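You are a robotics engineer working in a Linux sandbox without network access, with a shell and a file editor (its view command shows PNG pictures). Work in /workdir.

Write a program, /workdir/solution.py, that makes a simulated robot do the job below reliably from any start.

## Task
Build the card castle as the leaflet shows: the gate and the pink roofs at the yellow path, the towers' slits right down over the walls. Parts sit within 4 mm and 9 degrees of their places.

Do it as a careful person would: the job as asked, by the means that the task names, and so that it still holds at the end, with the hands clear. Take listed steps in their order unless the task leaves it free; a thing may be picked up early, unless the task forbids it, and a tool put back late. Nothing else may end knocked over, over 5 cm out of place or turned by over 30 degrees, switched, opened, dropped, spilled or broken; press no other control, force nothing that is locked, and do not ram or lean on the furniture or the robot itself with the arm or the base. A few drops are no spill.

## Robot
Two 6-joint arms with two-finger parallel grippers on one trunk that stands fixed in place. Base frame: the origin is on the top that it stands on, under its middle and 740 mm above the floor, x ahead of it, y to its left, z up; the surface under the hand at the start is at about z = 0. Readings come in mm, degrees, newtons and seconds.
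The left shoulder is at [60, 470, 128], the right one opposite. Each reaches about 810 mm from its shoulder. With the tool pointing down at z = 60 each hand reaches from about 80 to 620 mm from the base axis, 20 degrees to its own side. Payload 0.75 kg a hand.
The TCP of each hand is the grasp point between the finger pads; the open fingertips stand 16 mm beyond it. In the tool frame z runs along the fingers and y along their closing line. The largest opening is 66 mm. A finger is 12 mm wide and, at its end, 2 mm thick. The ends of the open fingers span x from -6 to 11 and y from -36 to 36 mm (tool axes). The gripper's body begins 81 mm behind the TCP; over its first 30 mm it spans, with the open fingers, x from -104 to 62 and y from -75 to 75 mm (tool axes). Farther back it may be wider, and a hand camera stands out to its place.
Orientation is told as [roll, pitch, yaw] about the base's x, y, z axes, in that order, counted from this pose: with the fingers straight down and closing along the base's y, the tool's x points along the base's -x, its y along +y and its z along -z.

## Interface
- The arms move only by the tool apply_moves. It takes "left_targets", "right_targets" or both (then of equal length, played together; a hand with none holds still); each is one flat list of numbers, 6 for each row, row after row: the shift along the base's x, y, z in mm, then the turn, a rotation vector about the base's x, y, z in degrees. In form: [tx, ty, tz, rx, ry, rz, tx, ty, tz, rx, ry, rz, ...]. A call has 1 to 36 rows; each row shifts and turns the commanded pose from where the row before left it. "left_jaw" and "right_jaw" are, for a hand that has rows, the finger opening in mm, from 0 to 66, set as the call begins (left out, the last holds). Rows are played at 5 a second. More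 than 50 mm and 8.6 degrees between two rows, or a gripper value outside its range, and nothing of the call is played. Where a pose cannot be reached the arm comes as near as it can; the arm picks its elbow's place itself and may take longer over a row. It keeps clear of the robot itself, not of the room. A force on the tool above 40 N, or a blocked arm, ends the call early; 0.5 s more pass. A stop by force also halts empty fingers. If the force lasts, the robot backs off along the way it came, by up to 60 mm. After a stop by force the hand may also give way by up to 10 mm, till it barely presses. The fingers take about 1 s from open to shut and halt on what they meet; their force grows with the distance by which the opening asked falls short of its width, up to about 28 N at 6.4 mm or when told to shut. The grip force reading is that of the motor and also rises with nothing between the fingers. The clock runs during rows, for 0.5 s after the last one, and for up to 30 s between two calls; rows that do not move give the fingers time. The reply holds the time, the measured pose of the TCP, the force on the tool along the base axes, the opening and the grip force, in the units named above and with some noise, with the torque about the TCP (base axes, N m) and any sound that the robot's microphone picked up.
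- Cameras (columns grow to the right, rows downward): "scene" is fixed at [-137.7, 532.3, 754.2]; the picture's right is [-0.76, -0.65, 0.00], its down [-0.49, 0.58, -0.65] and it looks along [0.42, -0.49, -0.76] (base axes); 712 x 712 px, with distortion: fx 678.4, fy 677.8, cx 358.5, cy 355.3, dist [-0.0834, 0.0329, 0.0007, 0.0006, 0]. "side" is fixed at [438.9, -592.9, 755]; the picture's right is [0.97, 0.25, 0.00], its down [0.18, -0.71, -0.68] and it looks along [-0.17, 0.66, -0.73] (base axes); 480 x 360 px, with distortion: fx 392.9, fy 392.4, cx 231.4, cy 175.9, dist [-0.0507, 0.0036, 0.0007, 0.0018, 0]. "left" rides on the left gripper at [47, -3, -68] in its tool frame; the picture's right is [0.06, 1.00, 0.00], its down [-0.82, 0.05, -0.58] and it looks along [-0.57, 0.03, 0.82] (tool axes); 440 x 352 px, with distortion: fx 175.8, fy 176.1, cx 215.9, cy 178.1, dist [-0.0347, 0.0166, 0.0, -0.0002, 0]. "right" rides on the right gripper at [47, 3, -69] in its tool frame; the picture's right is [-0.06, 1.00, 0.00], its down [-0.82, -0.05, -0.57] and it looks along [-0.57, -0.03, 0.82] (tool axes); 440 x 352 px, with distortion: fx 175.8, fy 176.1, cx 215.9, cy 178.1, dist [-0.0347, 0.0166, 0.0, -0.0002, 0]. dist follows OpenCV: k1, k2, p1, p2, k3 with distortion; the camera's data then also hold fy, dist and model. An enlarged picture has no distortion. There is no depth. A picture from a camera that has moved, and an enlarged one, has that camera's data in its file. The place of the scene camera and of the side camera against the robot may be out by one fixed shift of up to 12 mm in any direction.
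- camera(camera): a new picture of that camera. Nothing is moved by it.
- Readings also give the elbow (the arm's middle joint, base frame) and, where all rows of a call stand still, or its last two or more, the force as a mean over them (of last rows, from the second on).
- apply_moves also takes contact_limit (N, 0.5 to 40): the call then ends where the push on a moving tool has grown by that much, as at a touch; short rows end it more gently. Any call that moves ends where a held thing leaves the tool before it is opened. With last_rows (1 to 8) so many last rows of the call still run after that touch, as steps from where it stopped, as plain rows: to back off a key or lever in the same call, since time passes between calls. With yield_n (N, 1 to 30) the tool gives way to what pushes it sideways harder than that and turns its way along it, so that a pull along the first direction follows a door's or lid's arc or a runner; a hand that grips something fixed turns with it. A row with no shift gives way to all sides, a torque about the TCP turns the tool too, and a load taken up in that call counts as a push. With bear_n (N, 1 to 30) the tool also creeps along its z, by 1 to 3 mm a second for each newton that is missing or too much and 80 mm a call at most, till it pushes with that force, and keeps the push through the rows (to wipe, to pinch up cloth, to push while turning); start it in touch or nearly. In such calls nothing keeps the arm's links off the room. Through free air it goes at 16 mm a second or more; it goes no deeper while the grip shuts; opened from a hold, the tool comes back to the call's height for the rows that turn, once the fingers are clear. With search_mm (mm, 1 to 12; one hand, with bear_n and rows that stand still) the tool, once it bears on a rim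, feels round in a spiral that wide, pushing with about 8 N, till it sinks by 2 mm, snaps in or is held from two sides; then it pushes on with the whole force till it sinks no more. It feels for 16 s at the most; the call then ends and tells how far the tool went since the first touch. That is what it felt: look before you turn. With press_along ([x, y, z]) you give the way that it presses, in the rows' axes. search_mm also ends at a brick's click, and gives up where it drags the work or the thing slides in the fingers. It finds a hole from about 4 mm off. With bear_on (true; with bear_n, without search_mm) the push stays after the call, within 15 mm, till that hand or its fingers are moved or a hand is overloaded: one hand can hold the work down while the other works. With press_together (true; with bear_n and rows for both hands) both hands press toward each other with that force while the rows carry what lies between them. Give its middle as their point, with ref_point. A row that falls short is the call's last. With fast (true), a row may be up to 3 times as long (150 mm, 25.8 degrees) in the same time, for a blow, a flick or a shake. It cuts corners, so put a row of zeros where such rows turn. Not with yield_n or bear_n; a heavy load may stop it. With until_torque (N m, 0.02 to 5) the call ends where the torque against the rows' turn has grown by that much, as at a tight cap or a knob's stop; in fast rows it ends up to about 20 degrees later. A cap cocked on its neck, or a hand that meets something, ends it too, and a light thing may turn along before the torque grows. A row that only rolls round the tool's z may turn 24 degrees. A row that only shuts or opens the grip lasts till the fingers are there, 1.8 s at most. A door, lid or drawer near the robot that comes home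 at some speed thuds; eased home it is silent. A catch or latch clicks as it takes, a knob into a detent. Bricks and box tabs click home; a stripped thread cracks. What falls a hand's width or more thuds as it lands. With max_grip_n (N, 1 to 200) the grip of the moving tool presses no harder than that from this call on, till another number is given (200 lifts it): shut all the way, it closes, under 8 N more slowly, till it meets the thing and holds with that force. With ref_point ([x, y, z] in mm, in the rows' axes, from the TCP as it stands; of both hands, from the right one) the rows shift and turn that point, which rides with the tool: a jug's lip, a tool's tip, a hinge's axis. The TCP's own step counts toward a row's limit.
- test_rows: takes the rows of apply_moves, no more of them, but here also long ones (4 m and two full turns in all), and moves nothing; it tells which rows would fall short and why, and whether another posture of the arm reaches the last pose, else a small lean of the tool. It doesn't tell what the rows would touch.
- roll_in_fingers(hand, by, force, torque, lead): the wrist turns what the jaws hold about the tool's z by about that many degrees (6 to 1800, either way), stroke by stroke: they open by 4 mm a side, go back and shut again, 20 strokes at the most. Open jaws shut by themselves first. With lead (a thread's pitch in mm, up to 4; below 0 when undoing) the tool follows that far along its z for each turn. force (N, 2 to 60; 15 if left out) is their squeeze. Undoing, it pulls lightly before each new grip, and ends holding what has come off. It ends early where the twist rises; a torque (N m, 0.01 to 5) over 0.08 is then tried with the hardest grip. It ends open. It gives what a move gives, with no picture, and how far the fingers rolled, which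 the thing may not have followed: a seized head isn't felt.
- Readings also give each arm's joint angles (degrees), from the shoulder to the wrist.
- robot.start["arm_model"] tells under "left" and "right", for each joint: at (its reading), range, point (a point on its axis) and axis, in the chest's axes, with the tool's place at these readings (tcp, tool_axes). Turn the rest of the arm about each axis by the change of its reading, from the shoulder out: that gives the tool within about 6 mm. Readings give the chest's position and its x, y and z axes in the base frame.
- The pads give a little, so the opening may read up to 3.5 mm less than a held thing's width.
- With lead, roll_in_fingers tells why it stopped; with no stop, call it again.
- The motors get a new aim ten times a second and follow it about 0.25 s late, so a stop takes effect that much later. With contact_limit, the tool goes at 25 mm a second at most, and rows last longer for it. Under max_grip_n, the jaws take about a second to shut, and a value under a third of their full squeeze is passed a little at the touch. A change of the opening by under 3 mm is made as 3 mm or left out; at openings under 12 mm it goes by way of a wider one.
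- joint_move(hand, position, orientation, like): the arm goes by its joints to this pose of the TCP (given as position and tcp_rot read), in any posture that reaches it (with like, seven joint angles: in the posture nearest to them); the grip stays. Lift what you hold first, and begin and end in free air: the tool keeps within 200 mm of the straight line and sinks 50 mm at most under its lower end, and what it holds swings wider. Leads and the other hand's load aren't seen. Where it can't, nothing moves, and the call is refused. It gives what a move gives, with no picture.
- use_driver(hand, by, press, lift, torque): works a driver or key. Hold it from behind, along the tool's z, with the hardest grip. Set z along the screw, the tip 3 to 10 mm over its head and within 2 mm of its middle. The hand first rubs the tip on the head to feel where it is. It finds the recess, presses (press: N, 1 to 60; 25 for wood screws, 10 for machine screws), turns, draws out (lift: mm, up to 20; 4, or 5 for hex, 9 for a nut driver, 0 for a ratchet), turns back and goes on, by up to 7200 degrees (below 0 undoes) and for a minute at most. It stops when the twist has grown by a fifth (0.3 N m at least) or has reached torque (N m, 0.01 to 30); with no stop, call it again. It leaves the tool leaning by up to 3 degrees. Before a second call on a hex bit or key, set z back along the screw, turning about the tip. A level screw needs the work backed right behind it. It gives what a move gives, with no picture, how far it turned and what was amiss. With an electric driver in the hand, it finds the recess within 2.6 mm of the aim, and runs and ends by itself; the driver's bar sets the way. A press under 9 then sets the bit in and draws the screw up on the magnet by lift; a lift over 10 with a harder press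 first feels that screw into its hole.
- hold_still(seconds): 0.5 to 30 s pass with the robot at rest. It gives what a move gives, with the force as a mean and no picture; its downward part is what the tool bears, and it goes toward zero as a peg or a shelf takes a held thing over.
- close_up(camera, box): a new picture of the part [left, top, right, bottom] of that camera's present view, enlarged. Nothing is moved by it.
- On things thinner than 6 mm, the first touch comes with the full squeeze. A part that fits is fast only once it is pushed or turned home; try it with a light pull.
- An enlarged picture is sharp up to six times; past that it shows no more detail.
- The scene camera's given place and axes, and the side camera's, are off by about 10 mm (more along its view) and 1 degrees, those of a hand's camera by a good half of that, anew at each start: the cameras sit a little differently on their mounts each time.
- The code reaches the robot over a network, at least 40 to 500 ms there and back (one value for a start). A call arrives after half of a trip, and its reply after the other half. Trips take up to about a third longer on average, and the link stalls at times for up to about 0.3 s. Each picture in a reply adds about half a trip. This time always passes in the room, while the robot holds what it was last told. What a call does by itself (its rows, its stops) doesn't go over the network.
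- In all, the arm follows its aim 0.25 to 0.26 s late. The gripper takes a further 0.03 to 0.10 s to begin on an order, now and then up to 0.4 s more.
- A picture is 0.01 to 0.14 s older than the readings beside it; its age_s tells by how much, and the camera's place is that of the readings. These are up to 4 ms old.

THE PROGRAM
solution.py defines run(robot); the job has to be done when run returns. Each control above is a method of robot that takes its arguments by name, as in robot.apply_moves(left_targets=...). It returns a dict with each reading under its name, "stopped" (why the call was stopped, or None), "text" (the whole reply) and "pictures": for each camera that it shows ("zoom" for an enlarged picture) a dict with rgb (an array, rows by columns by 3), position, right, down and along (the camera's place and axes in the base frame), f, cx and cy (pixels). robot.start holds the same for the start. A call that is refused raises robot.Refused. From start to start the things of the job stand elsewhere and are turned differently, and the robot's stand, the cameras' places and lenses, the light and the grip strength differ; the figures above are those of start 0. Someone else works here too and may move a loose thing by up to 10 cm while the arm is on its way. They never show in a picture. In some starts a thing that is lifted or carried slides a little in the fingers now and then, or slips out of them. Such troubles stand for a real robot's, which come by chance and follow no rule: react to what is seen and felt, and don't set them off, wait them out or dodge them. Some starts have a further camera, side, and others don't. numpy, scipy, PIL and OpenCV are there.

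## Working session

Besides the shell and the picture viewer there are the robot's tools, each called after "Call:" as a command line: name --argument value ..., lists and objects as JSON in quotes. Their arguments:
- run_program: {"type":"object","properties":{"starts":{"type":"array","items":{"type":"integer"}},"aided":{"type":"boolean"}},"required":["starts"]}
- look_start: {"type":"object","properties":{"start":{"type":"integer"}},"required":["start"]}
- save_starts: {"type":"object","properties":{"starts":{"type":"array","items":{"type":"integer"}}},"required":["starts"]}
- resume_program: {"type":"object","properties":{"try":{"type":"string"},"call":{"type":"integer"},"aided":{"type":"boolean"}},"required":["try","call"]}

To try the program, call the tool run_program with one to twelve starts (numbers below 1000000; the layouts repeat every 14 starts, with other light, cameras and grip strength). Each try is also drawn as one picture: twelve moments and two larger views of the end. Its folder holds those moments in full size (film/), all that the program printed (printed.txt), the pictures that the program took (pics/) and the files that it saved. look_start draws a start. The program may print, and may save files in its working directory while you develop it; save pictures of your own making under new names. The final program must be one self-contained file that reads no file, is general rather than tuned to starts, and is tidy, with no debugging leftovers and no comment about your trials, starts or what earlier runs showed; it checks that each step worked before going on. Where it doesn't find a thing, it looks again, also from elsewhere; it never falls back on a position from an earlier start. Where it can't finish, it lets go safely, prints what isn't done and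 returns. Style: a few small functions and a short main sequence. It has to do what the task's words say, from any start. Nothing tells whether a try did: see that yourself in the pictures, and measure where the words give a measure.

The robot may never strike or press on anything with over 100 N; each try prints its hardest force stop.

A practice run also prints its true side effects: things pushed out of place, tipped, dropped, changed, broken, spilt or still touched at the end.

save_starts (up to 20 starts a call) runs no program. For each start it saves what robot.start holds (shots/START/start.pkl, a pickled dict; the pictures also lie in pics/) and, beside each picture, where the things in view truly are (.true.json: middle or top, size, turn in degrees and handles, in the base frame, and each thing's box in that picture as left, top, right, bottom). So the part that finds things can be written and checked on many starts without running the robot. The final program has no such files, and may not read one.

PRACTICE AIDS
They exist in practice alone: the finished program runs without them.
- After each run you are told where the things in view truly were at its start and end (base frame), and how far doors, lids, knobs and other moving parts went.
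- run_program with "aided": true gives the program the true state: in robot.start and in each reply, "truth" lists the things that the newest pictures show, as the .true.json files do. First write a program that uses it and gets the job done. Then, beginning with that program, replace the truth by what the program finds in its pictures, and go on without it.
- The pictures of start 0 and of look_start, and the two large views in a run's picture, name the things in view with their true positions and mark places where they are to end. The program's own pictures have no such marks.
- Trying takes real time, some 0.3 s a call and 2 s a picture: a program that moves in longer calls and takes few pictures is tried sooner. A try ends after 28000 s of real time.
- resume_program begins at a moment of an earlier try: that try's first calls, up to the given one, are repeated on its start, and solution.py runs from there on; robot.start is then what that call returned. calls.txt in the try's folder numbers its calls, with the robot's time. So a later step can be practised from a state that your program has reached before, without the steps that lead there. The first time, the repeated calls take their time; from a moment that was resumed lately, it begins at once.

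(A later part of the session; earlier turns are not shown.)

```bash
cd /workdir; cat src/a_geom.py src/b_vision.py src/c_models.py
```

```text
import contextlib
import itertools

import cv2
import numpy as np
from scipy.ndimage import gaussian_filter, map_coordinates
from scipy.optimize import least_squares
from scipy.spatial import ConvexHull, cKDTree
from scipy.spatial.transform import Rotation

# ---------------------------------------------------------------- geometry (mm, degrees)

X, Y, Z = np.eye(3)


def unit(v):
    return v / np.maximum(np.linalg.norm(v, axis=-1, keepdims=True), 1e-9)


def frame(turn=(0, 0, 0), at=(0, 0, 0)):
    """A 4 x 4 pose from a rotation (matrix or rotation vector) and a place."""
    T = np.eye(4)
    T[:3, :3] = turn if np.ndim(turn) == 2 else cv2.Rodrigues(np.radians(np.asarray(turn, float)))[0]
    T[:3, 3] = at
    return T


def inv(T):
    return np.linalg.inv(T)


def apply(T, points):
    return np.asarray(points, float) @ T[:3, :3].T + T[:3, 3]


def shifted(T, by):
    return frame(at=by) @ T


def gap(A, B):
    """The shift and the rotation vector that take pose A to pose B."""
    turn = Rotation.from_matrix(B[:3, :3] @ A[:3, :3].T).as_rotvec(degrees=True)
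    return np.r_[B[:3, 3] - A[:3, 3], turn]


def nudged(T, step):
    return frame(frame(step[3:])[:3, :3] @ T[:3, :3], T[:3, 3] + step[:3])


def angle(a, b):
    return np.degrees(np.arccos(np.clip(unit(a) @ unit(b), -1, 1)))


def heading(v):
    return np.degrees(np.arctan2(v[1], v[0]))


def wrap(a):
    return (a + 180) % 360 - 180


def grid(*axes):
    return np.stack(np.meshgrid(*axes, indexing="ij"), -1).reshape(-1, len(axes)).astype(float)


# ---------------------------------------------------------------- pictures and colours

# Each paint is a stretch in the plane of log(red / green), log(blue / green), with a spread.
PAINTS = {
    "green": ((-0.25, -0.17), (-0.42, -0.32), 0.08),
    "wood": ((0.13, -0.20), (0.28, -0.48), 0.08),
    "yellow": ((0.14, -0.55), (0.25, -1.00), 0.08),
    "white": ((0.03, -0.01), (0.08, -0.08), 0.045),
    "rim": ((0.01, -0.02), (0.10, -0.06), 0.07),
    "table": ((0.00, 0.03), (-0.02, 0.08), 0.03),
    "lilac": ((0.13, 0.04), (0.13, 0.15), 0.05),
    "pale": ((0.04, 0.04), (0.07, 0.15), 0.035),
    "grey": ((-0.03, -0.06), (0.04, 0.12), 0.07),
    "purple": ((0.15, 0.38), (0.42, 0.90), 0.10),
    "pink": ((0.50, 0.26), (0.95, 0.48), 0.11),
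    "blue": ((-0.38, 0.22), (-0.75, 0.38), 0.11),
    "hole": ((0.05, -0.10), (0.30, -0.50), 0.12),
    "black": ((0.00, 0.00), (0.03, 0.00), 0.12),
}
NAMES = list(PAINTS)


def likeness(colour, paint):
    """How much like the paint (0 to 1) colours of [log brightness, two tints] are."""
    start, end, spread = PAINTS[paint]
    way = np.subtract(end, start, dtype=np.float32)
    off = colour[..., 1:] - np.float32(start)
    off = off - np.clip(off @ way / (way @ way), 0, 1)[..., None] * way
    light = colour[..., 0]
    glare = np.clip((light - 5.2) / 0.25, 0, 1)  # it washes tints out
    fitting = np.clip((4.45 - light if paint in ("hole", "black") else light - 3.6) / 0.4, 0, 1)
    fitting = fitting * {"table": 1 - glare, "pale": glare}.get(paint, 1)
    spread = spread + 0.04 * glare * (paint not in ("lilac", "pale"))
    return np.exp(-(off ** 2).sum(-1) / (2 * spread ** 2)) * fitting


class View:
    """A picture, its lens, and the camera's pose."""

    def __init__(self, picture, pose=None, cast=(0, 0)):
        rgb = cv2.GaussianBlur(picture["rgb"].astype(np.float32), (0, 0), 0.6) + 8
        log = np.log(rgb)
        self.colour = np.dstack([np.log(rgb.mean(2)), log[..., 0] - log[..., 1] - cast[0],
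                                 log[..., 2] - log[..., 1] - cast[1]]).astype(np.float32)
        self.size = np.array(rgb.shape[1::-1])
        self.focal = np.array([picture["f"], picture.get("fy", picture["f"])])
        self.centre = np.array([picture["cx"], picture["cy"]])
        self.dist = np.array(picture.get("dist", np.zeros(5)), float)
        axes = np.array([picture["right"], picture["down"], picture["along"]]).T
        self.pose = frame(Rotation.from_matrix(axes).as_matrix(), picture["position"]) if pose is None else pose
        self.hand = []
        self.picture = picture  # dev

    @property
    def eye(self):
        return self.pose[:3, 3]

    def move(self, change):
        self.pose, self.hand = change @ self.pose, [(solids, change @ pose) for solids, pose in self.hand]

    def project(self, points):
        local = (points - self.eye) @ self.pose[:3, :3]
        flat = np.clip(local[..., :2] / np.maximum(local[..., 2:], 1e-3), -2, 2)
        x, y = flat[..., 0], flat[..., 1]
        k1, k2, p1, p2, _ = self.dist
        rr = x * x + y * y
        swell = 1 + rr * (k1 + rr * k2)
        bent = np.stack([x * swell + 2 * p1 * x * y + p2 * (rr + 2 * x * x),
                         y * swell + 2 * p2 * x * y + p1 * (rr + 2 * y * y)], -1)
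        return bent * self.focal + self.centre

    def rays(self, pixels):
        flat = ((pixels - self.centre) / self.focal).reshape(-1, 1, 2)
        flat = cv2.undistortPoints(flat, np.eye(3), self.dist).reshape(-1, 2)
        return unit(np.c_[flat, np.ones(len(flat))] @ self.pose[:3, :3].T)

    def holds(self, pixels, margin=2):
        return ((pixels > margin) & (pixels < self.size - 1 - margin)).all(-1)

    def sample(self, pixels, image=None):
        image = self.colour if image is None else image
        flat = pixels.astype(np.float32).reshape(-1, 2)
        flat = np.r_[flat, np.zeros((-len(flat) % 1024, 2), np.float32)].reshape(-1, 1024, 2)
        got = cv2.remap(image, flat, None, cv2.INTER_LINEAR, borderMode=cv2.BORDER_REPLICATE)
        return got.reshape(-1, *image.shape[2:])[:pixels.size // 2].reshape(pixels.shape[:-1] + image.shape[2:])


# ---------------------------------------------------------------- models made of convex solids

class Solid:
    """The convex hull of some corners in one paint, with points strung along its edges."""

    def __init__(self, paint, corners, traced=True, spacing=3.0):
        corners = np.asarray(corners, float)
        hull = ConvexHull(corners)
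        self.paint, self.corners = NAMES.index(paint), corners[hull.vertices]
        self.planes = np.unique(hull.equations.round(5), axis=0)
        self.middle = self.corners.mean(0)
        self.radius = np.linalg.norm(self.corners - self.middle, axis=1).max()
        edges = []
        for face, others in enumerate(hull.neighbors if traced else []):
            for k, other in enumerate(others):
                normals = hull.equations[[face, other], :3]
                if face < other and normals[0] @ normals[1] < 0.99999:
                    a, b = corners[np.delete(hull.simplices[face], k)]
                    length = np.linalg.norm(b - a)
                    count = int(np.ceil(length / spacing)) if length > 0.6 else 0
                    edges += [[a + (b - a) * (i + 0.5) / count, (b - a) / length, *normals] for i in range(count)]
        self.edges = np.array(edges).reshape(-1, 4, 3)

    def depth(self, eye, rays):
        """How far each ray from the eye runs before it enters the solid."""
        slope = rays @ self.planes[:, :3].T
        cross = -(self.planes[:, :3] @ eye + self.planes[:, 3]) / np.where(slope == 0, 1e-12, slope)
        enter = np.where(slope < 0, cross, 0).max(1)
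        return np.where(enter < np.where(slope >= 0, cross, np.inf).min(1), enter, np.inf)


def outside(planes, points):
    """About how far points lie outside a convex shape; below zero inside it."""
    return (points @ planes[:, :3].T + planes[:, 3]).max(-1)


def cast_rays(scene, eye, rays):
    """The solid that each ray meets first in a scene of (solids, pose): its number and its paint."""
    nearest, number, paint = np.full(len(rays), np.inf), np.full(len(rays), -1), np.full(len(rays), -1)
    count = 0
    for solids, pose in scene:
        local_eye, local_rays = (eye - pose[:3, 3]) @ pose[:3, :3], rays @ pose[:3, :3]
        middles = np.array([solid.middle for solid in solids]) - local_eye
        spare = (middles ** 2).sum(1) - [solid.radius ** 2 for solid in solids]
        passing = (middles @ local_rays.T) ** 2 > spare[:, None]
        for k in np.flatnonzero(passing.any(1)):
            near = np.flatnonzero(passing[k])
            depth = solids[k].depth(local_eye, local_rays[near])
            hit = near[depth < nearest[near]]
            nearest[hit], number[hit], paint[hit] = depth[depth < nearest[near]], count + k, solids[k].paint
        count += len(solids)
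    return number, paint


def outline(view, solids, pose, others=()):
    """The model's visible outline points: place, outward direction in the picture, paint inside and outside."""
    eye, rows, owners = apply(inv(pose), view.eye), [], []
    for number, solid in enumerate(solids):
        facing = np.einsum("ijk,ik->ij", solid.edges[:, 2:], eye - solid.edges[:, 0])
        rows.append(solid.edges[facing[:, 0] * facing[:, 1] < 0])
        owners += [number] * len(rows[-1])
    rows, owners = np.concatenate(rows), np.array(owners, int)
    points = apply(pose, rows[:, 0])
    pixels = view.project(points)
    along = unit(view.project(apply(pose, rows[:, 0] + 0.1 * rows[:, 1])) - pixels)
    out = along[:, ::-1] * [1, -1]
    bulge = view.project(apply(pose, rows[:, 0] + 0.1 * unit(rows[:, 2] + rows[:, 3]))) - pixels
    out *= np.sign((bulge * out).sum(1))[:, None]
    keep = np.flatnonzero(view.holds(pixels, 4))
    keep = keep[np.unique((pixels[keep] // 2.5) @ [1, 1000], return_index=True)[1]]
    if not len(keep):
        return rows[keep, 0], out[keep], owners[keep], owners[keep]
    scene = [(solids, pose), *others, *view.hand]
    rays = view.rays(np.r_[pixels[keep] - 1.2 * out[keep], pixels[keep] + 1.5 * out[keep]])
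    number, paint = (a.reshape(2, -1) for a in cast_rays(scene, view.eye, rays))
    seen = (number[0] == owners[keep]) & (paint[0] != paint[1]) & (paint[1] != NAMES.index("black"))
    return rows[keep[seen], 0], out[keep[seen]], paint[0, seen], paint[1, seen]


def edge_offsets(view, pixels, out, inside, outside, reach):
    """Across each outline point, the best few colour steps: their offsets in pixels and their merits."""
    steps = np.arange(-reach - 3, reach + 3.1, 0.5)
    lines = pixels[:, None] + steps[None, :, None] * out[:, None]
    side = (out[:, ::-1] * [1, -1])[:, None]
    colour = sum(view.sample(lines + k * side) for k in (-1, 0, 1)) / 3
    own, next_to = np.zeros(colour.shape[:2]), np.full(colour.shape[:2], 1.0)
    for paint in set(inside) | set(outside[outside >= 0]):
        for like, lines_of in ((own, inside == paint), (next_to, outside == paint)):
            like[lines_of] = likeness(colour[lines_of], NAMES[paint])
            if NAMES[paint] == "lilac":  # strong light bleaches it, and green light off the base turns it grey
                like[lines_of] = np.max([like[lines_of], likeness(colour[lines_of], "pale"),
                                         0.55 * likeness(colour[lines_of], "grey")], axis=0)
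            if NAMES[paint] == "hole":  # light may fall into it
                light = colour[lines_of, :, 0]
                like[lines_of] = np.maximum(like[lines_of], np.clip(2 * (light.max(1)[:, None] - light) - 0.2, 0, 0.7))
    linear = np.exp(colour[..., :1] + np.dstack([colour[..., 1], 0 * colour[..., 1], colour[..., 2]])
                    - colour[..., 1:].sum(-1, keepdims=True) / 3)
    rise = np.linalg.norm(linear[:, 7:-5] - linear[:, 5:-7], axis=-1)
    step = np.linalg.norm((colour[:, 9:-3] - colour[:, 3:-9]) * [1, 2.5, 2.5], axis=-1)
    before, after = np.maximum(own[:, :-12], own[:, 2:-10]), np.minimum(own[:, 12:], own[:, 10:-2])
    beyond = np.maximum(next_to[:, 12:], next_to[:, 10:-2])
    merit = np.clip(step / 0.3 - 0.15, 0, 1) * before * (1 - 0.75 * after) * (0.4 + 0.6 * beyond)
    merit *= view.holds(lines[:, 6:-6], 1)
    low, top, high = rise[:, :-2], rise[:, 1:-1], rise[:, 2:]
    merit = merit[:, 1:-1] * ((top >= low) & (top > high))
    place = steps[7:-7] + 0.25 * np.clip((high - low) / np.maximum(2 * top - low - high, 1e-6), -1, 1)
    best = np.argsort(-merit, axis=1)[:, :3]
    return np.take_along_axis(place, best, 1), np.take_along_axis(merit, best, 1)


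class Fit:
    """A fitted pose, the share of its outline that was found, their number and how firmly they fix it."""

    def __init__(self, pose, share=0.0, count=0, firmness=np.zeros((6, 6))):
        self.pose, self.share, self.count, self.firmness = pose, share, count, firmness

    def merit(self):
        return self.count * self.share


def pixel_rates(view, points, out, origin):
    """How far outline points move outward in the picture for each mm and degree that the model moves."""
    moved = view.project(points[:, None] + 0.01 * np.eye(3)) - view.project(points)[:, None]
    shift = np.einsum("ijk,ik->ij", moved, out) / 0.01
    return np.c_[shift, np.radians(np.cross(points - origin, shift))]


def fit_model(views, solids, guess, doubt, others=(), reaches=(8, 4, 3), start=None):
    """Move a model onto its edges in the pictures; doubt is the guess's spread in mm and degrees."""
    prior = np.diag(1 / np.square(doubt, dtype=float)) if np.ndim(doubt) == 1 else doubt
    pose, result = guess if start is None else start, Fit(guess)
    for reach in reaches:
        marks = []
        for view in views:
            points, out, inside, outside = outline(view, solids, pose, others)
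            if len(points):
                pixels = view.project(apply(pose, points))
                offsets, merits = edge_offsets(view, pixels, out, inside, outside, reach)
                marks.append((view, points, out, offsets + (pixels * out).sum(1)[:, None], merits))
        if not marks:
            return Fit(guess)
        merits = np.concatenate([m[4] for m in marks])
        for width in np.geomspace(reach * 0.7, max(0.6, reach * 0.2), 6):
            misses = np.concatenate([found - (view.project(apply(pose, points)) * out).sum(1)[:, None]
                                     for view, points, out, found, _ in marks])
            rates = np.concatenate([pixel_rates(view, apply(pose, points), out, pose[:3, 3])
                                    for view, points, out, _, _ in marks])
            weights = merits / (1 + (misses / width) ** 2) ** 2
            best = np.arange(len(misses)), weights.argmax(1)
            trust = weights[best] * 0.3 / max(1, width) ** 2
            firmness = rates.T @ (rates * trust[:, None])
            pull = rates.T @ (trust * misses[best]) + prior @ gap(pose, guess)
            pose = nudged(pose, np.linalg.solve(firmness + prior, pull))
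        good = (np.abs(misses[best]) < 1.2) & (merits[best] > 0.15)
        result = Fit(pose, good.mean(), good.sum(), firmness)
    return result


# ---------------------------------------------------------------- the shapes of the kit and of the fingers

FLOOR, PITCH = 12.0, 65.0  # the base plate's top; how far slots and discs lie from its middle
WALL_SHOULDER, WALL_TOP = 55.0, 64.0
TOWER_RADIUS, TOWER_BORE, TOWER_TOP, SLIT_TOP = 22.0, 20.5, 95.0, 56.3
BOARD, RACK_PITCH = 6.0, 45.0  # the boards' top; how far apart the walls stand in their rack
ROOF_RADIUS, ROOF_PLUG, ROOF_TOP = 26.0, 8.2, 65.0


def rings(*levels, count=32):
    """The corners of circles round z, each given as radius and height."""
    turn = np.linspace(0, 2 * np.pi, count, endpoint=False)
    return np.concatenate([np.c_[r * np.cos(turn), r * np.sin(turn), np.full(count, z)] for r, z in levels])


def slot_model(top):
    """The corners of the two rails between which a wall stands, along x."""
    rail = [(2.3, 0), (7.05, 0), (7.05, top), (3.6, top), (2.3, top - 1.3)]
    return np.array([[(x, side * y, z) for x in (-34, 34) for y, z in rail] for side in (-1, 1)])


def base_model():
    """The base, with its path toward -y."""
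    film = [FLOOR, FLOOR + 0.05]
    path = [(side * x, y, z) for side in (-1, 1) for x, y in ((24, -99.6), (18, -70)) for z in film]
    solids = [Solid("green", grid([-99.6, 99.6], [-99.6, 99.6], [0, FLOOR]), spacing=4),
              Solid("white", grid([-60, 60], [-60, 60], film), spacing=4), Solid("yellow", path, traced=False)]
    disc = rings((19.6, 0), (19.6, 3.7), (17.1, 6.2)) + [PITCH, PITCH, FLOOR]
    rails = slot_model(8.2) + [0, PITCH, FLOOR]
    return solids + [Solid("wood", apply(frame(90 * k * Z), shape)) for k in range(4) for shape in (disc, *rails)]


def wall_model():
    """A wall standing along x: its two printed faces, the card between them and the card's top edges."""
    steps = [-53, -38.5, -27.5, -16.5, -5.5, 5.5, 16.5, 27.5, 38.5, 53]
    tops = [(span, WALL_TOP if k % 2 else WALL_SHOULDER) for k, span in enumerate(zip(steps, steps[1:]))]
    blocks = [((-53, 53), (6.3, WALL_SHOULDER)), ((-44.6, 44.6), (0, 6.3))]
    blocks += [(span, (WALL_SHOULDER, top)) for span, top in tops[1::2]]
    return ([Solid("lilac", grid(span, [y - 0.02, y + 0.02], heights), spacing=2)
             for span, heights in blocks for y in (-1.5, 1.5)]
            + [Solid("rim", grid(span, [-1.48, 1.48], [top, top + 0.04]), spacing=2) for span, top in tops]
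            + [Solid("rim", grid(span, [-1.48, 1.48], heights), traced=False) for span, heights in blocks])


def tower_model():
    """A standing tower with its slits toward +x and +y and its windows opposite."""
    def patch(paint, turn, corners):
        slope = max(y for y, _ in corners) / 2 / TOWER_RADIUS
        return [Solid(paint, apply(frame(turn * Z), [(TOWER_RADIUS + lift - slope * y, side * y, z) for y, z in corners
                                                     for lift in (0.2, 0.22)]), spacing=2) for side in (-1, 1)]

    solids = [Solid("white", rings((TOWER_RADIUS, 0), (TOWER_RADIUS, TOWER_TOP), count=48), spacing=2)]
    for paint, r, half in (("wood", TOWER_RADIUS, 0.03), ("hole", TOWER_BORE, 0.06)):
        solids += [Solid(paint, rings((r, z - half), (r, z + half), count=48), spacing=2) for z in (0, TOWER_TOP)]
    for turn in (0, 90):
        solids += patch("hole", turn, [(0, 8), (2.1, 8), (2.1, SLIT_TOP), (0, SLIT_TOP)])
        solids += patch("hole", turn, [(0, 0), (4.5, 0), (2.1, 8), (0, 8)])
    for sill in (28.4, 62.6):
        arch = [(6.8 * np.cos(t), sill + 14.7 + 6.25 * np.sin(t)) for t in np.linspace(0, np.pi / 2, 5)]
        solids += patch("purple", 225, [(0, sill), (6.8, sill)] + arch)
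    return solids


def roof_model(paint):
    """A standing roof: its cone, the gold band and the plug under it."""
    return [Solid(paint, rings((ROOF_RADIUS, ROOF_PLUG), (ROOF_RADIUS, 19.7), (1.2, ROOF_TOP), count=48), spacing=2),
            Solid("yellow", rings((ROOF_RADIUS + 0.1, 16.2), (ROOF_RADIUS + 0.1, 19.7), count=48), spacing=2),
            Solid("wood", rings((17, 0), (19.6, 2.6), (19.6, ROOF_PLUG)))]


def finger_model(opening, grown=0.0):
    """Both fingers in the tool frame, as far back as a hand camera sees them."""
    cuts = [(16 + grown, -1.6, 8.5, -0.08, 1.5), (-24, -15.9, 16.3, 3.9, 19.8), (-70, -30, 32, 3, 26)]
    fingers = []
    for side in (-1, 1):
        corners = [[(x, side * (opening / 2 + y), z) for x in (low - grown, high + grown)
                    for y in (inner - grown, outer + grown)] for z, low, high, inner, outer in cuts]
        fingers += [Solid("black", corners[0] + corners[1], spacing=1.2),
                    Solid("black", corners[1] + corners[2], traced=False)]
    return fingers


def skin(solids, spacing=3.0):
    """Points all over the surface of some solids."""
    points = []
    for solid in solids:
        for triangle in solid.corners[ConvexHull(solid.corners).simplices]:
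            sides = np.linalg.norm(triangle - np.roll(triangle, 1, 0), axis=1)
            a, b, c = np.roll(triangle, -sides.argmin(), 0)
            counts = (np.array([sides.max(), sides.min()]) / spacing * 1.5).astype(int) + 2
            far, across = grid(np.linspace(0, 1, counts[0]), np.linspace(0, 1, counts[1])).T[..., None]
            points.append(b + far * (a + across * (c - a) - b))
    points = np.concatenate(points)
    return points[np.unique(np.round(points / spacing) @ [1, 1e3, 1e6], return_index=True)[1]]


def hand_balls(opening):
    """Balls (x, y, z, radius) that cover the hand in the tool frame; those round its body have room to spare."""
    balls = [(x, y, -94, 23) for x in (-6, 14) for y in range(-60, 61, 15)]
    balls += [(35, 0, -86, 14), (53, 0, -82, 21), (-55, 0, -122, 24), (-5, 0, -125, 38), (0, 0, -160, 38),
              (0, 0, -200, 44)] + [(-85, y, z, 28) for y in (-8, 8) for z in (-114, -124)]
    for back in (1, 5, 10, 17, 26, 38, 52, 68, 85):
        radius, half = min(0.75 + 0.19 * back, 12), min(5 + 0.36 * back, 30)
        balls += [(3.5 + x * (half - radius), side * (opening / 2 + min(0.75 + 0.28 * back, 14)), 16 - back, radius)
                  for x in (-1, 0, 1) for side in (-1, 1)]
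    return np.array(balls, float)


BASE, RACK = base_model(), [Solid("wood", rail) for rail in slot_model(14)]
LEAFLET = [Solid("white", grid([0, 3], [-210, 210], [0, 265]) @ [X, Y, Z + 0.505 * X], spacing=8)]
```

```bash
cd /workdir; cat src/d_arm.py src/e_calib.py
```

```text
# ---------------------------------------------------------------- the arms

UPPER_ARM, BEND, FOREARM, HAND = 305.9, 11.24, 300.0, 199.8
TOOL_DOWN = np.diag([-1.0, 1, -1])
SAG = np.array([0, -0.4, -0.45, 0, 0, 0])  # how far a joint at rest is aimed beyond its reading


def spin(axis, degrees):
    """Rotation matrices about x (0), y (1) or z (2)."""
    cos, sin = np.cos(np.radians(degrees)), np.sin(np.radians(degrees))
    a, b = (axis + 1) % 3, (axis + 2) % 3
    R = np.zeros(np.shape(degrees) + (3, 3))
    R[..., axis, axis], R[..., a, a], R[..., b, b], R[..., b, a], R[..., a, b] = 1, cos, cos, sin, -sin
    return R


def shoulder(side):
    return np.array([60.0, 470.0 * side, 128.0])


def tool_pose(side, joints):
    """The tool's pose for joint angles (any number of sets)."""
    q = np.moveaxis(np.asarray(joints, float), -1, 0)
    waist = spin(2, q[0])
    forearm = waist @ spin(1, q[1] + q[2])
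    T = np.tile(np.eye(4), q.shape[1:] + (1, 1))
    T[..., :3, :3] = forearm @ spin(2, q[3]) @ spin(1, q[4]) @ spin(2, q[5])
    T[..., :3, 3] = (shoulder(side) + UPPER_ARM * (waist @ spin(1, q[1] + BEND))[..., 2]
                     + FOREARM * forearm[..., 2] + HAND * T[..., :3, 2])
    return T


def joint_angles(side, T):
    """The joint angles for tool poses (any number); out of reach, the arm is stretched toward them."""
    x, y, z = np.moveaxis(T[..., :3, 3] - HAND * T[..., :3, 2] - shoulder(side), -1, 0)
    reach = np.sqrt(x * x + y * y + z * z)
    waist, slope = np.degrees(np.arctan2(y, x)), np.degrees(np.arctan2(np.hypot(x, y), z))
    upper, lower = (np.degrees(np.arccos(np.clip((a * a + reach ** 2 - b * b) / (2 * a * reach), -1, 1)))
                    for a, b in ((UPPER_ARM, FOREARM), (FOREARM, UPPER_ARM)))
    W = np.swapaxes(spin(2, waist) @ spin(1, slope + lower), -1, -2) @ T[..., :3, :3]
    wrist = np.degrees([np.arctan2(W[..., 1, 2], W[..., 0, 2]), np.arccos(np.clip(W[..., 2, 2], -1, 1)),
                        np.arctan2(W[..., 2, 1], -W[..., 2, 0])])
    return np.stack([waist, slope - upper - BEND, upper + lower + BEND, *wrist], -1)


def friction(joints):
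    """By how many degrees each joint trails its aim; at the shoulder that grows with the reach."""
    reach = UPPER_ARM * np.sin(np.radians(joints[1] + BEND)) + FOREARM * np.sin(np.radians(joints[1] + joints[2]))
    return np.array([0.14, max(0.32, 0.0017 * reach), 0.32, 0.13, 0.14, 0.13])


def pointing(at, turn, lean):
    """A tool pose with the fingers down, leant about their closing line and turned about z."""
    return frame(spin(2, turn) @ spin(1, lean) @ TOOL_DOWN, at)


class Trouble(Exception):
    """Something isn't as planned, so the table has to be looked at afresh."""


class Arm:
    """One arm with its hand camera. Poses are true ones: the readings with the joints' offsets added."""

    def __init__(self, robot, name):
        self.robot, self.name, self.side = robot, name, 1 if name == "left" else -1
        self.offsets, self.cast = np.zeros(6), np.zeros(2)
        self.clear = None  # where its pictures show past the fingers
        self.part = self.held = None  # what it holds, and that part's pose in the hand
        self.note(robot.start)
        self.told, self.sag = self.read, SAG
        self.camera = View(robot.start["pictures"][name])
        self.told_mount = self.mount = frame((inv(self.read) @ self.camera.pose)[:3, :3], [47, -2.8 * self.side, -68.5])
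        self.bias = self.camera.eye - (self.read @ self.mount)[:3, 3]  # of the places that its pictures are told at
        with contextlib.suppress(robot.Refused):  # aim the motors at the pose that is read
            self.note(robot.joint_move(hand=name, position=robot.start[name + "_position"],
                                       orientation=robot.start[name + "_tcp_rot"],
                                       like=robot.start[name + "_joint angles"]))

    def note(self, reply):
        turn = Rotation.from_euler("xyz", reply[self.name + "_tcp_rot"], degrees=True).as_matrix()
        self.read = frame(turn @ TOOL_DOWN, reply[self.name + "_position"])
        self.opening = reply[self.name + "_gripper_width"]
        self.load = reply[self.name + "_force"][2]  # how hard the hand is held up
        self.grip = reply[self.name + "_grip_force"]  # dev

    @property
    def joints(self):
        return joint_angles(self.side, self.read) + self.offsets

    @property
    def pose(self):
        return tool_pose(self.side, self.joints)

    def stance(self, x, y, z, turn, lean):
        """A tool pose as given for the left arm, mirrored for the right one."""
        return pointing([x, y * self.side, z], turn * self.side, lean)

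    def leeway(self, poses):
        """By how many degrees the joints stay within their ranges at these poses."""
        q = joint_angles(self.side, poses) - self.offsets
        q[..., 0] *= self.side
        return np.minimum(q - [-76, -90, 28, -150, 15, -173], [64, 68, 160, 150, 124, 173] - q).min(-1)

    def play(self, aims, jaw=None, **options):
        """Play rows that take the motors' aim through these joint angles."""
        rows = []
        for aim in aims:
            start = joint_angles(self.side, self.told)
            way = tool_pose(self.side, np.linspace(start, aim, 9))
            size = max(row_size(a, b) for a, b in zip(way, way[1:]))
            for T in tool_pose(self.side, np.linspace(start, aim, int(8 * size) + 2)[1:]):
                rows.append(gap(self.told, T))
                self.told = T
        if jaw is not None:
            options[self.name + "_jaw"] = float(jaw)
        for first in range(0, len(rows), 36):
            options[self.name + "_targets"] = np.ravel(rows[first:first + 36]).tolist()
            reply = self.robot.apply_moves(**options)
            self.note(reply)
            if reply["stopped"] or "out of reach" in reply["text"]:
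                self.told, self.sag = self.read, SAG
                raise Trouble(reply["stopped"] or "out of reach")

    def follow(self, path, **options):
        """Move through joint angles, leading each joint by its friction in the way that it goes."""
        path = np.asarray(path)
        steps = np.diff(np.r_[[self.joints], path], axis=0)
        slack = joint_angles(self.side, self.told) + self.offsets - self.joints
        aims = []
        for joints, step in zip(path, steps):
            eager = np.clip(np.abs(step) / (0.25 * friction(joints)), 0, 1)
            slack = slack + eager * (self.sag + np.sign(step) * friction(joints) - slack)
            aims.append(joints - self.offsets + slack)
        before = self.joints
        self.play(aims, **options)
        slack, lag, moved = aims[-1] + self.offsets - self.joints, friction(self.joints), self.joints - before
        steady = (np.abs(moved) > 0.1) & (steps * np.sign(moved) > -0.02).all(0)
        self.sag = np.clip(self.sag + steady * (slack - np.sign(moved) * lag - self.sag) / 2, slack - lag, slack + lag)

    def glide(self, goal, pace=12.0, **options):
        """Move the tool in a straight line, by pace mm a row."""
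        start = self.pose
        step = gap(start, goal)
        count = int(max(np.linalg.norm(step[:3]), 4 * np.linalg.norm(step[3:])) / pace) + 1
        poses = np.array([nudged(start, step * (k + 1) / count) for k in range(count)])
        self.follow(joint_angles(self.side, poses), **options)

    def swing(self, goal, **options):
        """Move to a pose by the joints' shortest way."""
        self.follow([joint_angles(self.side, goal)] * 2, **options)

    def reaches(self, goal):
        """Whether the hand can come down to a pose without meeting the robot itself."""
        descent = joint_angles(self.side, np.array([shifted(goal, height * Z) for height in (70, 50, 30, 10, -2)]))
        approach = np.linspace(joint_angles(self.side, self.told), descent[0] - self.offsets, 12)
        way = tool_pose(self.side, np.r_[approach, descent[1:] - self.offsets])
        rows = [gap(a, b) for a, b in zip(way, way[1:])]
        reply = self.robot.test_rows(**{self.name + "_targets": np.ravel(rows).tolist()})
        return not any(f" {row} (" in reply["text"] for row in range(12, 16))  # the last of those that fall short

    def set_jaw(self, opening, rows=5, **options):
        self.play([joint_angles(self.side, self.told)] * rows, jaw=opening, **options)

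    def sight(self, pose):
        """The hand camera's lens at a pose of the tool."""
        self.camera.pose = pose @ self.mount
        return self.camera

    def look(self, at=None, span=None):
        """A picture of the hand camera; with a point and a span in mm, an enlarged one of that spot."""
        if at is None:
            picture = self.robot.camera(camera=self.name)["pictures"][self.name]
        else:
            whole = self.sight(self.pose)
            half = whole.size / whole.size[1] * whole.focal * span / 2 / np.linalg.norm(at - whole.eye)
            half = np.clip(half, whole.size / 12, whole.size / 2 - 1)
            middle = np.clip(whole.project(at), half, whole.size - 1 - half)
            box = np.r_[middle - half, middle + half].round().astype(int).tolist()
            picture = self.robot.close_up(camera=self.name, box=box)["pictures"]["zoom"]
        view = View(picture, cast=self.cast)
        self.read = shifted(view.pose, -self.bias) @ inv(self.told_mount)
        view.arm, view.joints, view.close = self, joint_angles(self.side, self.read), at is not None
        view.pose, view.hand = self.pose @ self.mount, [(finger_model(self.opening, 0.8), self.pose)]
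        return view


def row_size(A, B):
    """The step between two poses as a share of what one row may do."""
    step = gap(A, B)
    return max(np.linalg.norm(step[:3]) / 42, np.linalg.norm(step[3:]) / 7.5)


# ---------------------------------------------------------------- finding out where cameras and hands truly are

def calibrate_camera(arm):
    """Find the hand camera's place on the gripper from the outline of the fingertips; whether they were seen."""
    view, fingers = arm.look(apply(arm.pose, [0, 0, 12]), 110), finger_model(arm.opening)
    view.pose, view.hand = arm.told_mount, []
    view.colour[..., 1:] = 0
    light = view.colour[..., 0].copy()
    points, out = outline(view, fingers, np.eye(4))[:2]
    shifts = grid(np.arange(-18, 19, 1.5), np.arange(-15, 16, 1.5), np.arange(-27, 28, 1.5))
    pixels = view.project(points + shifts[:, None])
    contrast = np.clip(view.sample(pixels + 5 * out, light) - view.sample(pixels - 5 * out, light), -0.6, 0.6)
    fit = max((fit_model([view], fingers, np.eye(4), [5, 5, 5, 0.5, 0.5, 0.5], reaches=(10, 6, 4, 3),
                         start=frame(at=shift)) for shift in shifts[np.argsort(-contrast.sum(1))[:6]]),
              key=lambda fit: fit.count)
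    log("fingers", arm.name, gap(np.eye(4), fit.pose), fit.share, fit.count)
    if fit.share > 0.8:
        arm.mount = inv(fit.pose) @ arm.told_mount
    return fit.share > 0.8


def calibrate_colours(arm, views):
    """Take the colour cast out of the arm's pictures, going by the table's grey, and see what its fingers hide."""
    colours = np.concatenate([view.colour[:150:4, ::4].reshape(-1, 3) for view in views])
    tints = colours[colours[:, 0] > 4.3, 1:]
    usual = np.median(tints, axis=0)
    for radius in (0.15, 0.1, 0.06, 0.04, 0.04, 0.04):
        usual = tints[np.linalg.norm(tints - usual, axis=1) < radius].mean(0)
    arm.cast = np.clip(usual - np.mean(PAINTS["table"][:2], axis=0), -0.16, 0.16)
    for view in views:
        view.colour[..., 1:] -= arm.cast
    bright = np.percentile([view.colour[1:-1, 1:-1, 0] for view in views], 85, axis=0) > 4.55
    arm.clear = cv2.erode(np.pad(bright.astype(np.float32), 1), np.ones((7, 7)))


def find_base(view):
    """The base as one picture shows it, turned by some multiple of 90 degrees; None if it isn't seen."""
    cells = grid(np.arange(-40, 481, 4), np.arange(-320, 321, 4), [FLOOR])
    pixels = view.project(cells)
    green = view.sample(pixels, likeness(view.colour, "green")) * view.holds(pixels)
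    green, best = green.reshape(131, 161).astype(np.float32), (0.0, None)
    square = grid(np.arange(-140, 141, 4), np.arange(-140, 141, 4), [0])
    for turn in range(0, 90, 3):
        ring = np.abs(square @ spin(2, turn)).max(1).reshape(71, 71)
        pattern = np.select([ring < 50, ring < 86, ring < 99, ring < 112], [-0.5, 0.3, 1, -0.8]).astype(np.float32)
        _, score, _, (column, row) = cv2.minMaxLoc(cv2.filter2D(green, -1, pattern, borderType=cv2.BORDER_CONSTANT))
        if score > best[0]:
            best = score, frame(turn * Z, cells[row * 161 + column] * [1, 1, 0])
    if best[0] < 200:
        return None
    fit = fit_model([view], BASE, best[1], [30, 30, 30, 8, 8, 8], reaches=(14, 10, 6, 4, 3))
    return fit if fit.share > 0.5 and fit.count > 120 else None


def calibrate_arms(arms, views):
    """Find the joints' offsets with which all pictures agree on one base, and return the base's pose."""
    seen = [(view, fit) for view in views for fit in [find_base(view)] if fit]
    if len(seen) < 6:
        raise Trouble("the base isn't seen")
    first = min((fit.pose for _, fit in seen), key=lambda T: sum(np.abs(T - f.pose).sum() for _, f in seen))
    first = frame(heading(first[:, 0]) * Z, first[:3, 3] * [1, 1, 0])
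    marks = []
    for view, fit in seen:
        quarters = np.round(wrap(heading(first[:, 0]) - heading(fit.pose[:, 0])) / 90)
        spread = 4 * np.linalg.inv(fit.firmness + 1e-4 * np.eye(6)) + np.diag([0.3, 0.3, 0.3, 0.1, 0.1, 0.1]) ** 2
        marks.append((view, fit.pose @ frame(90 * quarters * Z), np.linalg.cholesky(np.linalg.inv(spread)).T))
    mounts = [arm.mount for arm in arms]
    doubt = np.r_[[3] * 6 + [0.5] * 3 + [0.4] * 3, [3] * 6 + [0.5] * 3 + [0.4] * 3, 99, 99, 0.5, 99]

    def misfit(values):
        base = nudged(first, np.r_[values[24:27], 0, 0, values[27]])
        for arm, mount, own in zip(arms, mounts, values[:24].reshape(2, 12)):
            arm.offsets, arm.mount = own[:6], frame(own[9:], own[6:9]) @ mount
        misses = [weight @ gap(found, view.pose @ inv(camera_pose(view)) @ base) for view, found, weight in marks]
        return np.r_[np.concatenate(misses), values / doubt], base

    values = least_squares(lambda values: misfit(values)[0], np.zeros(28), loss="soft_l1", max_nfev=25).x
    values = least_squares(lambda values: misfit(values)[0], values, loss="cauchy", f_scale=2, max_nfev=8).x
    misses, base = misfit(values)
    log("calibration", len(views), len(seen), values.round(1), np.abs(misses[:-28]).reshape(-1, 6).max(1).round(1))
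    for view in views:
        view.pose = camera_pose(view)
        view.hand = [(view.hand[0][0], view.pose @ inv(view.arm.mount))]
    return path_first(base, views)


def camera_pose(view):
    return tool_pose(view.arm.side, view.joints + view.arm.offsets) @ view.arm.mount


def path_first(base, views):
    """The base's pose with -y toward its yellow path."""
    path = grid([-12, 0, 12], [-92, -85, -78], [FLOOR])
    turned = [base @ frame(90 * k * Z) for k in range(4)]
    return max(turned, key=lambda T: sum(likeness(v.sample(v.project(apply(T, path))), "yellow").sum() for v in views))
```

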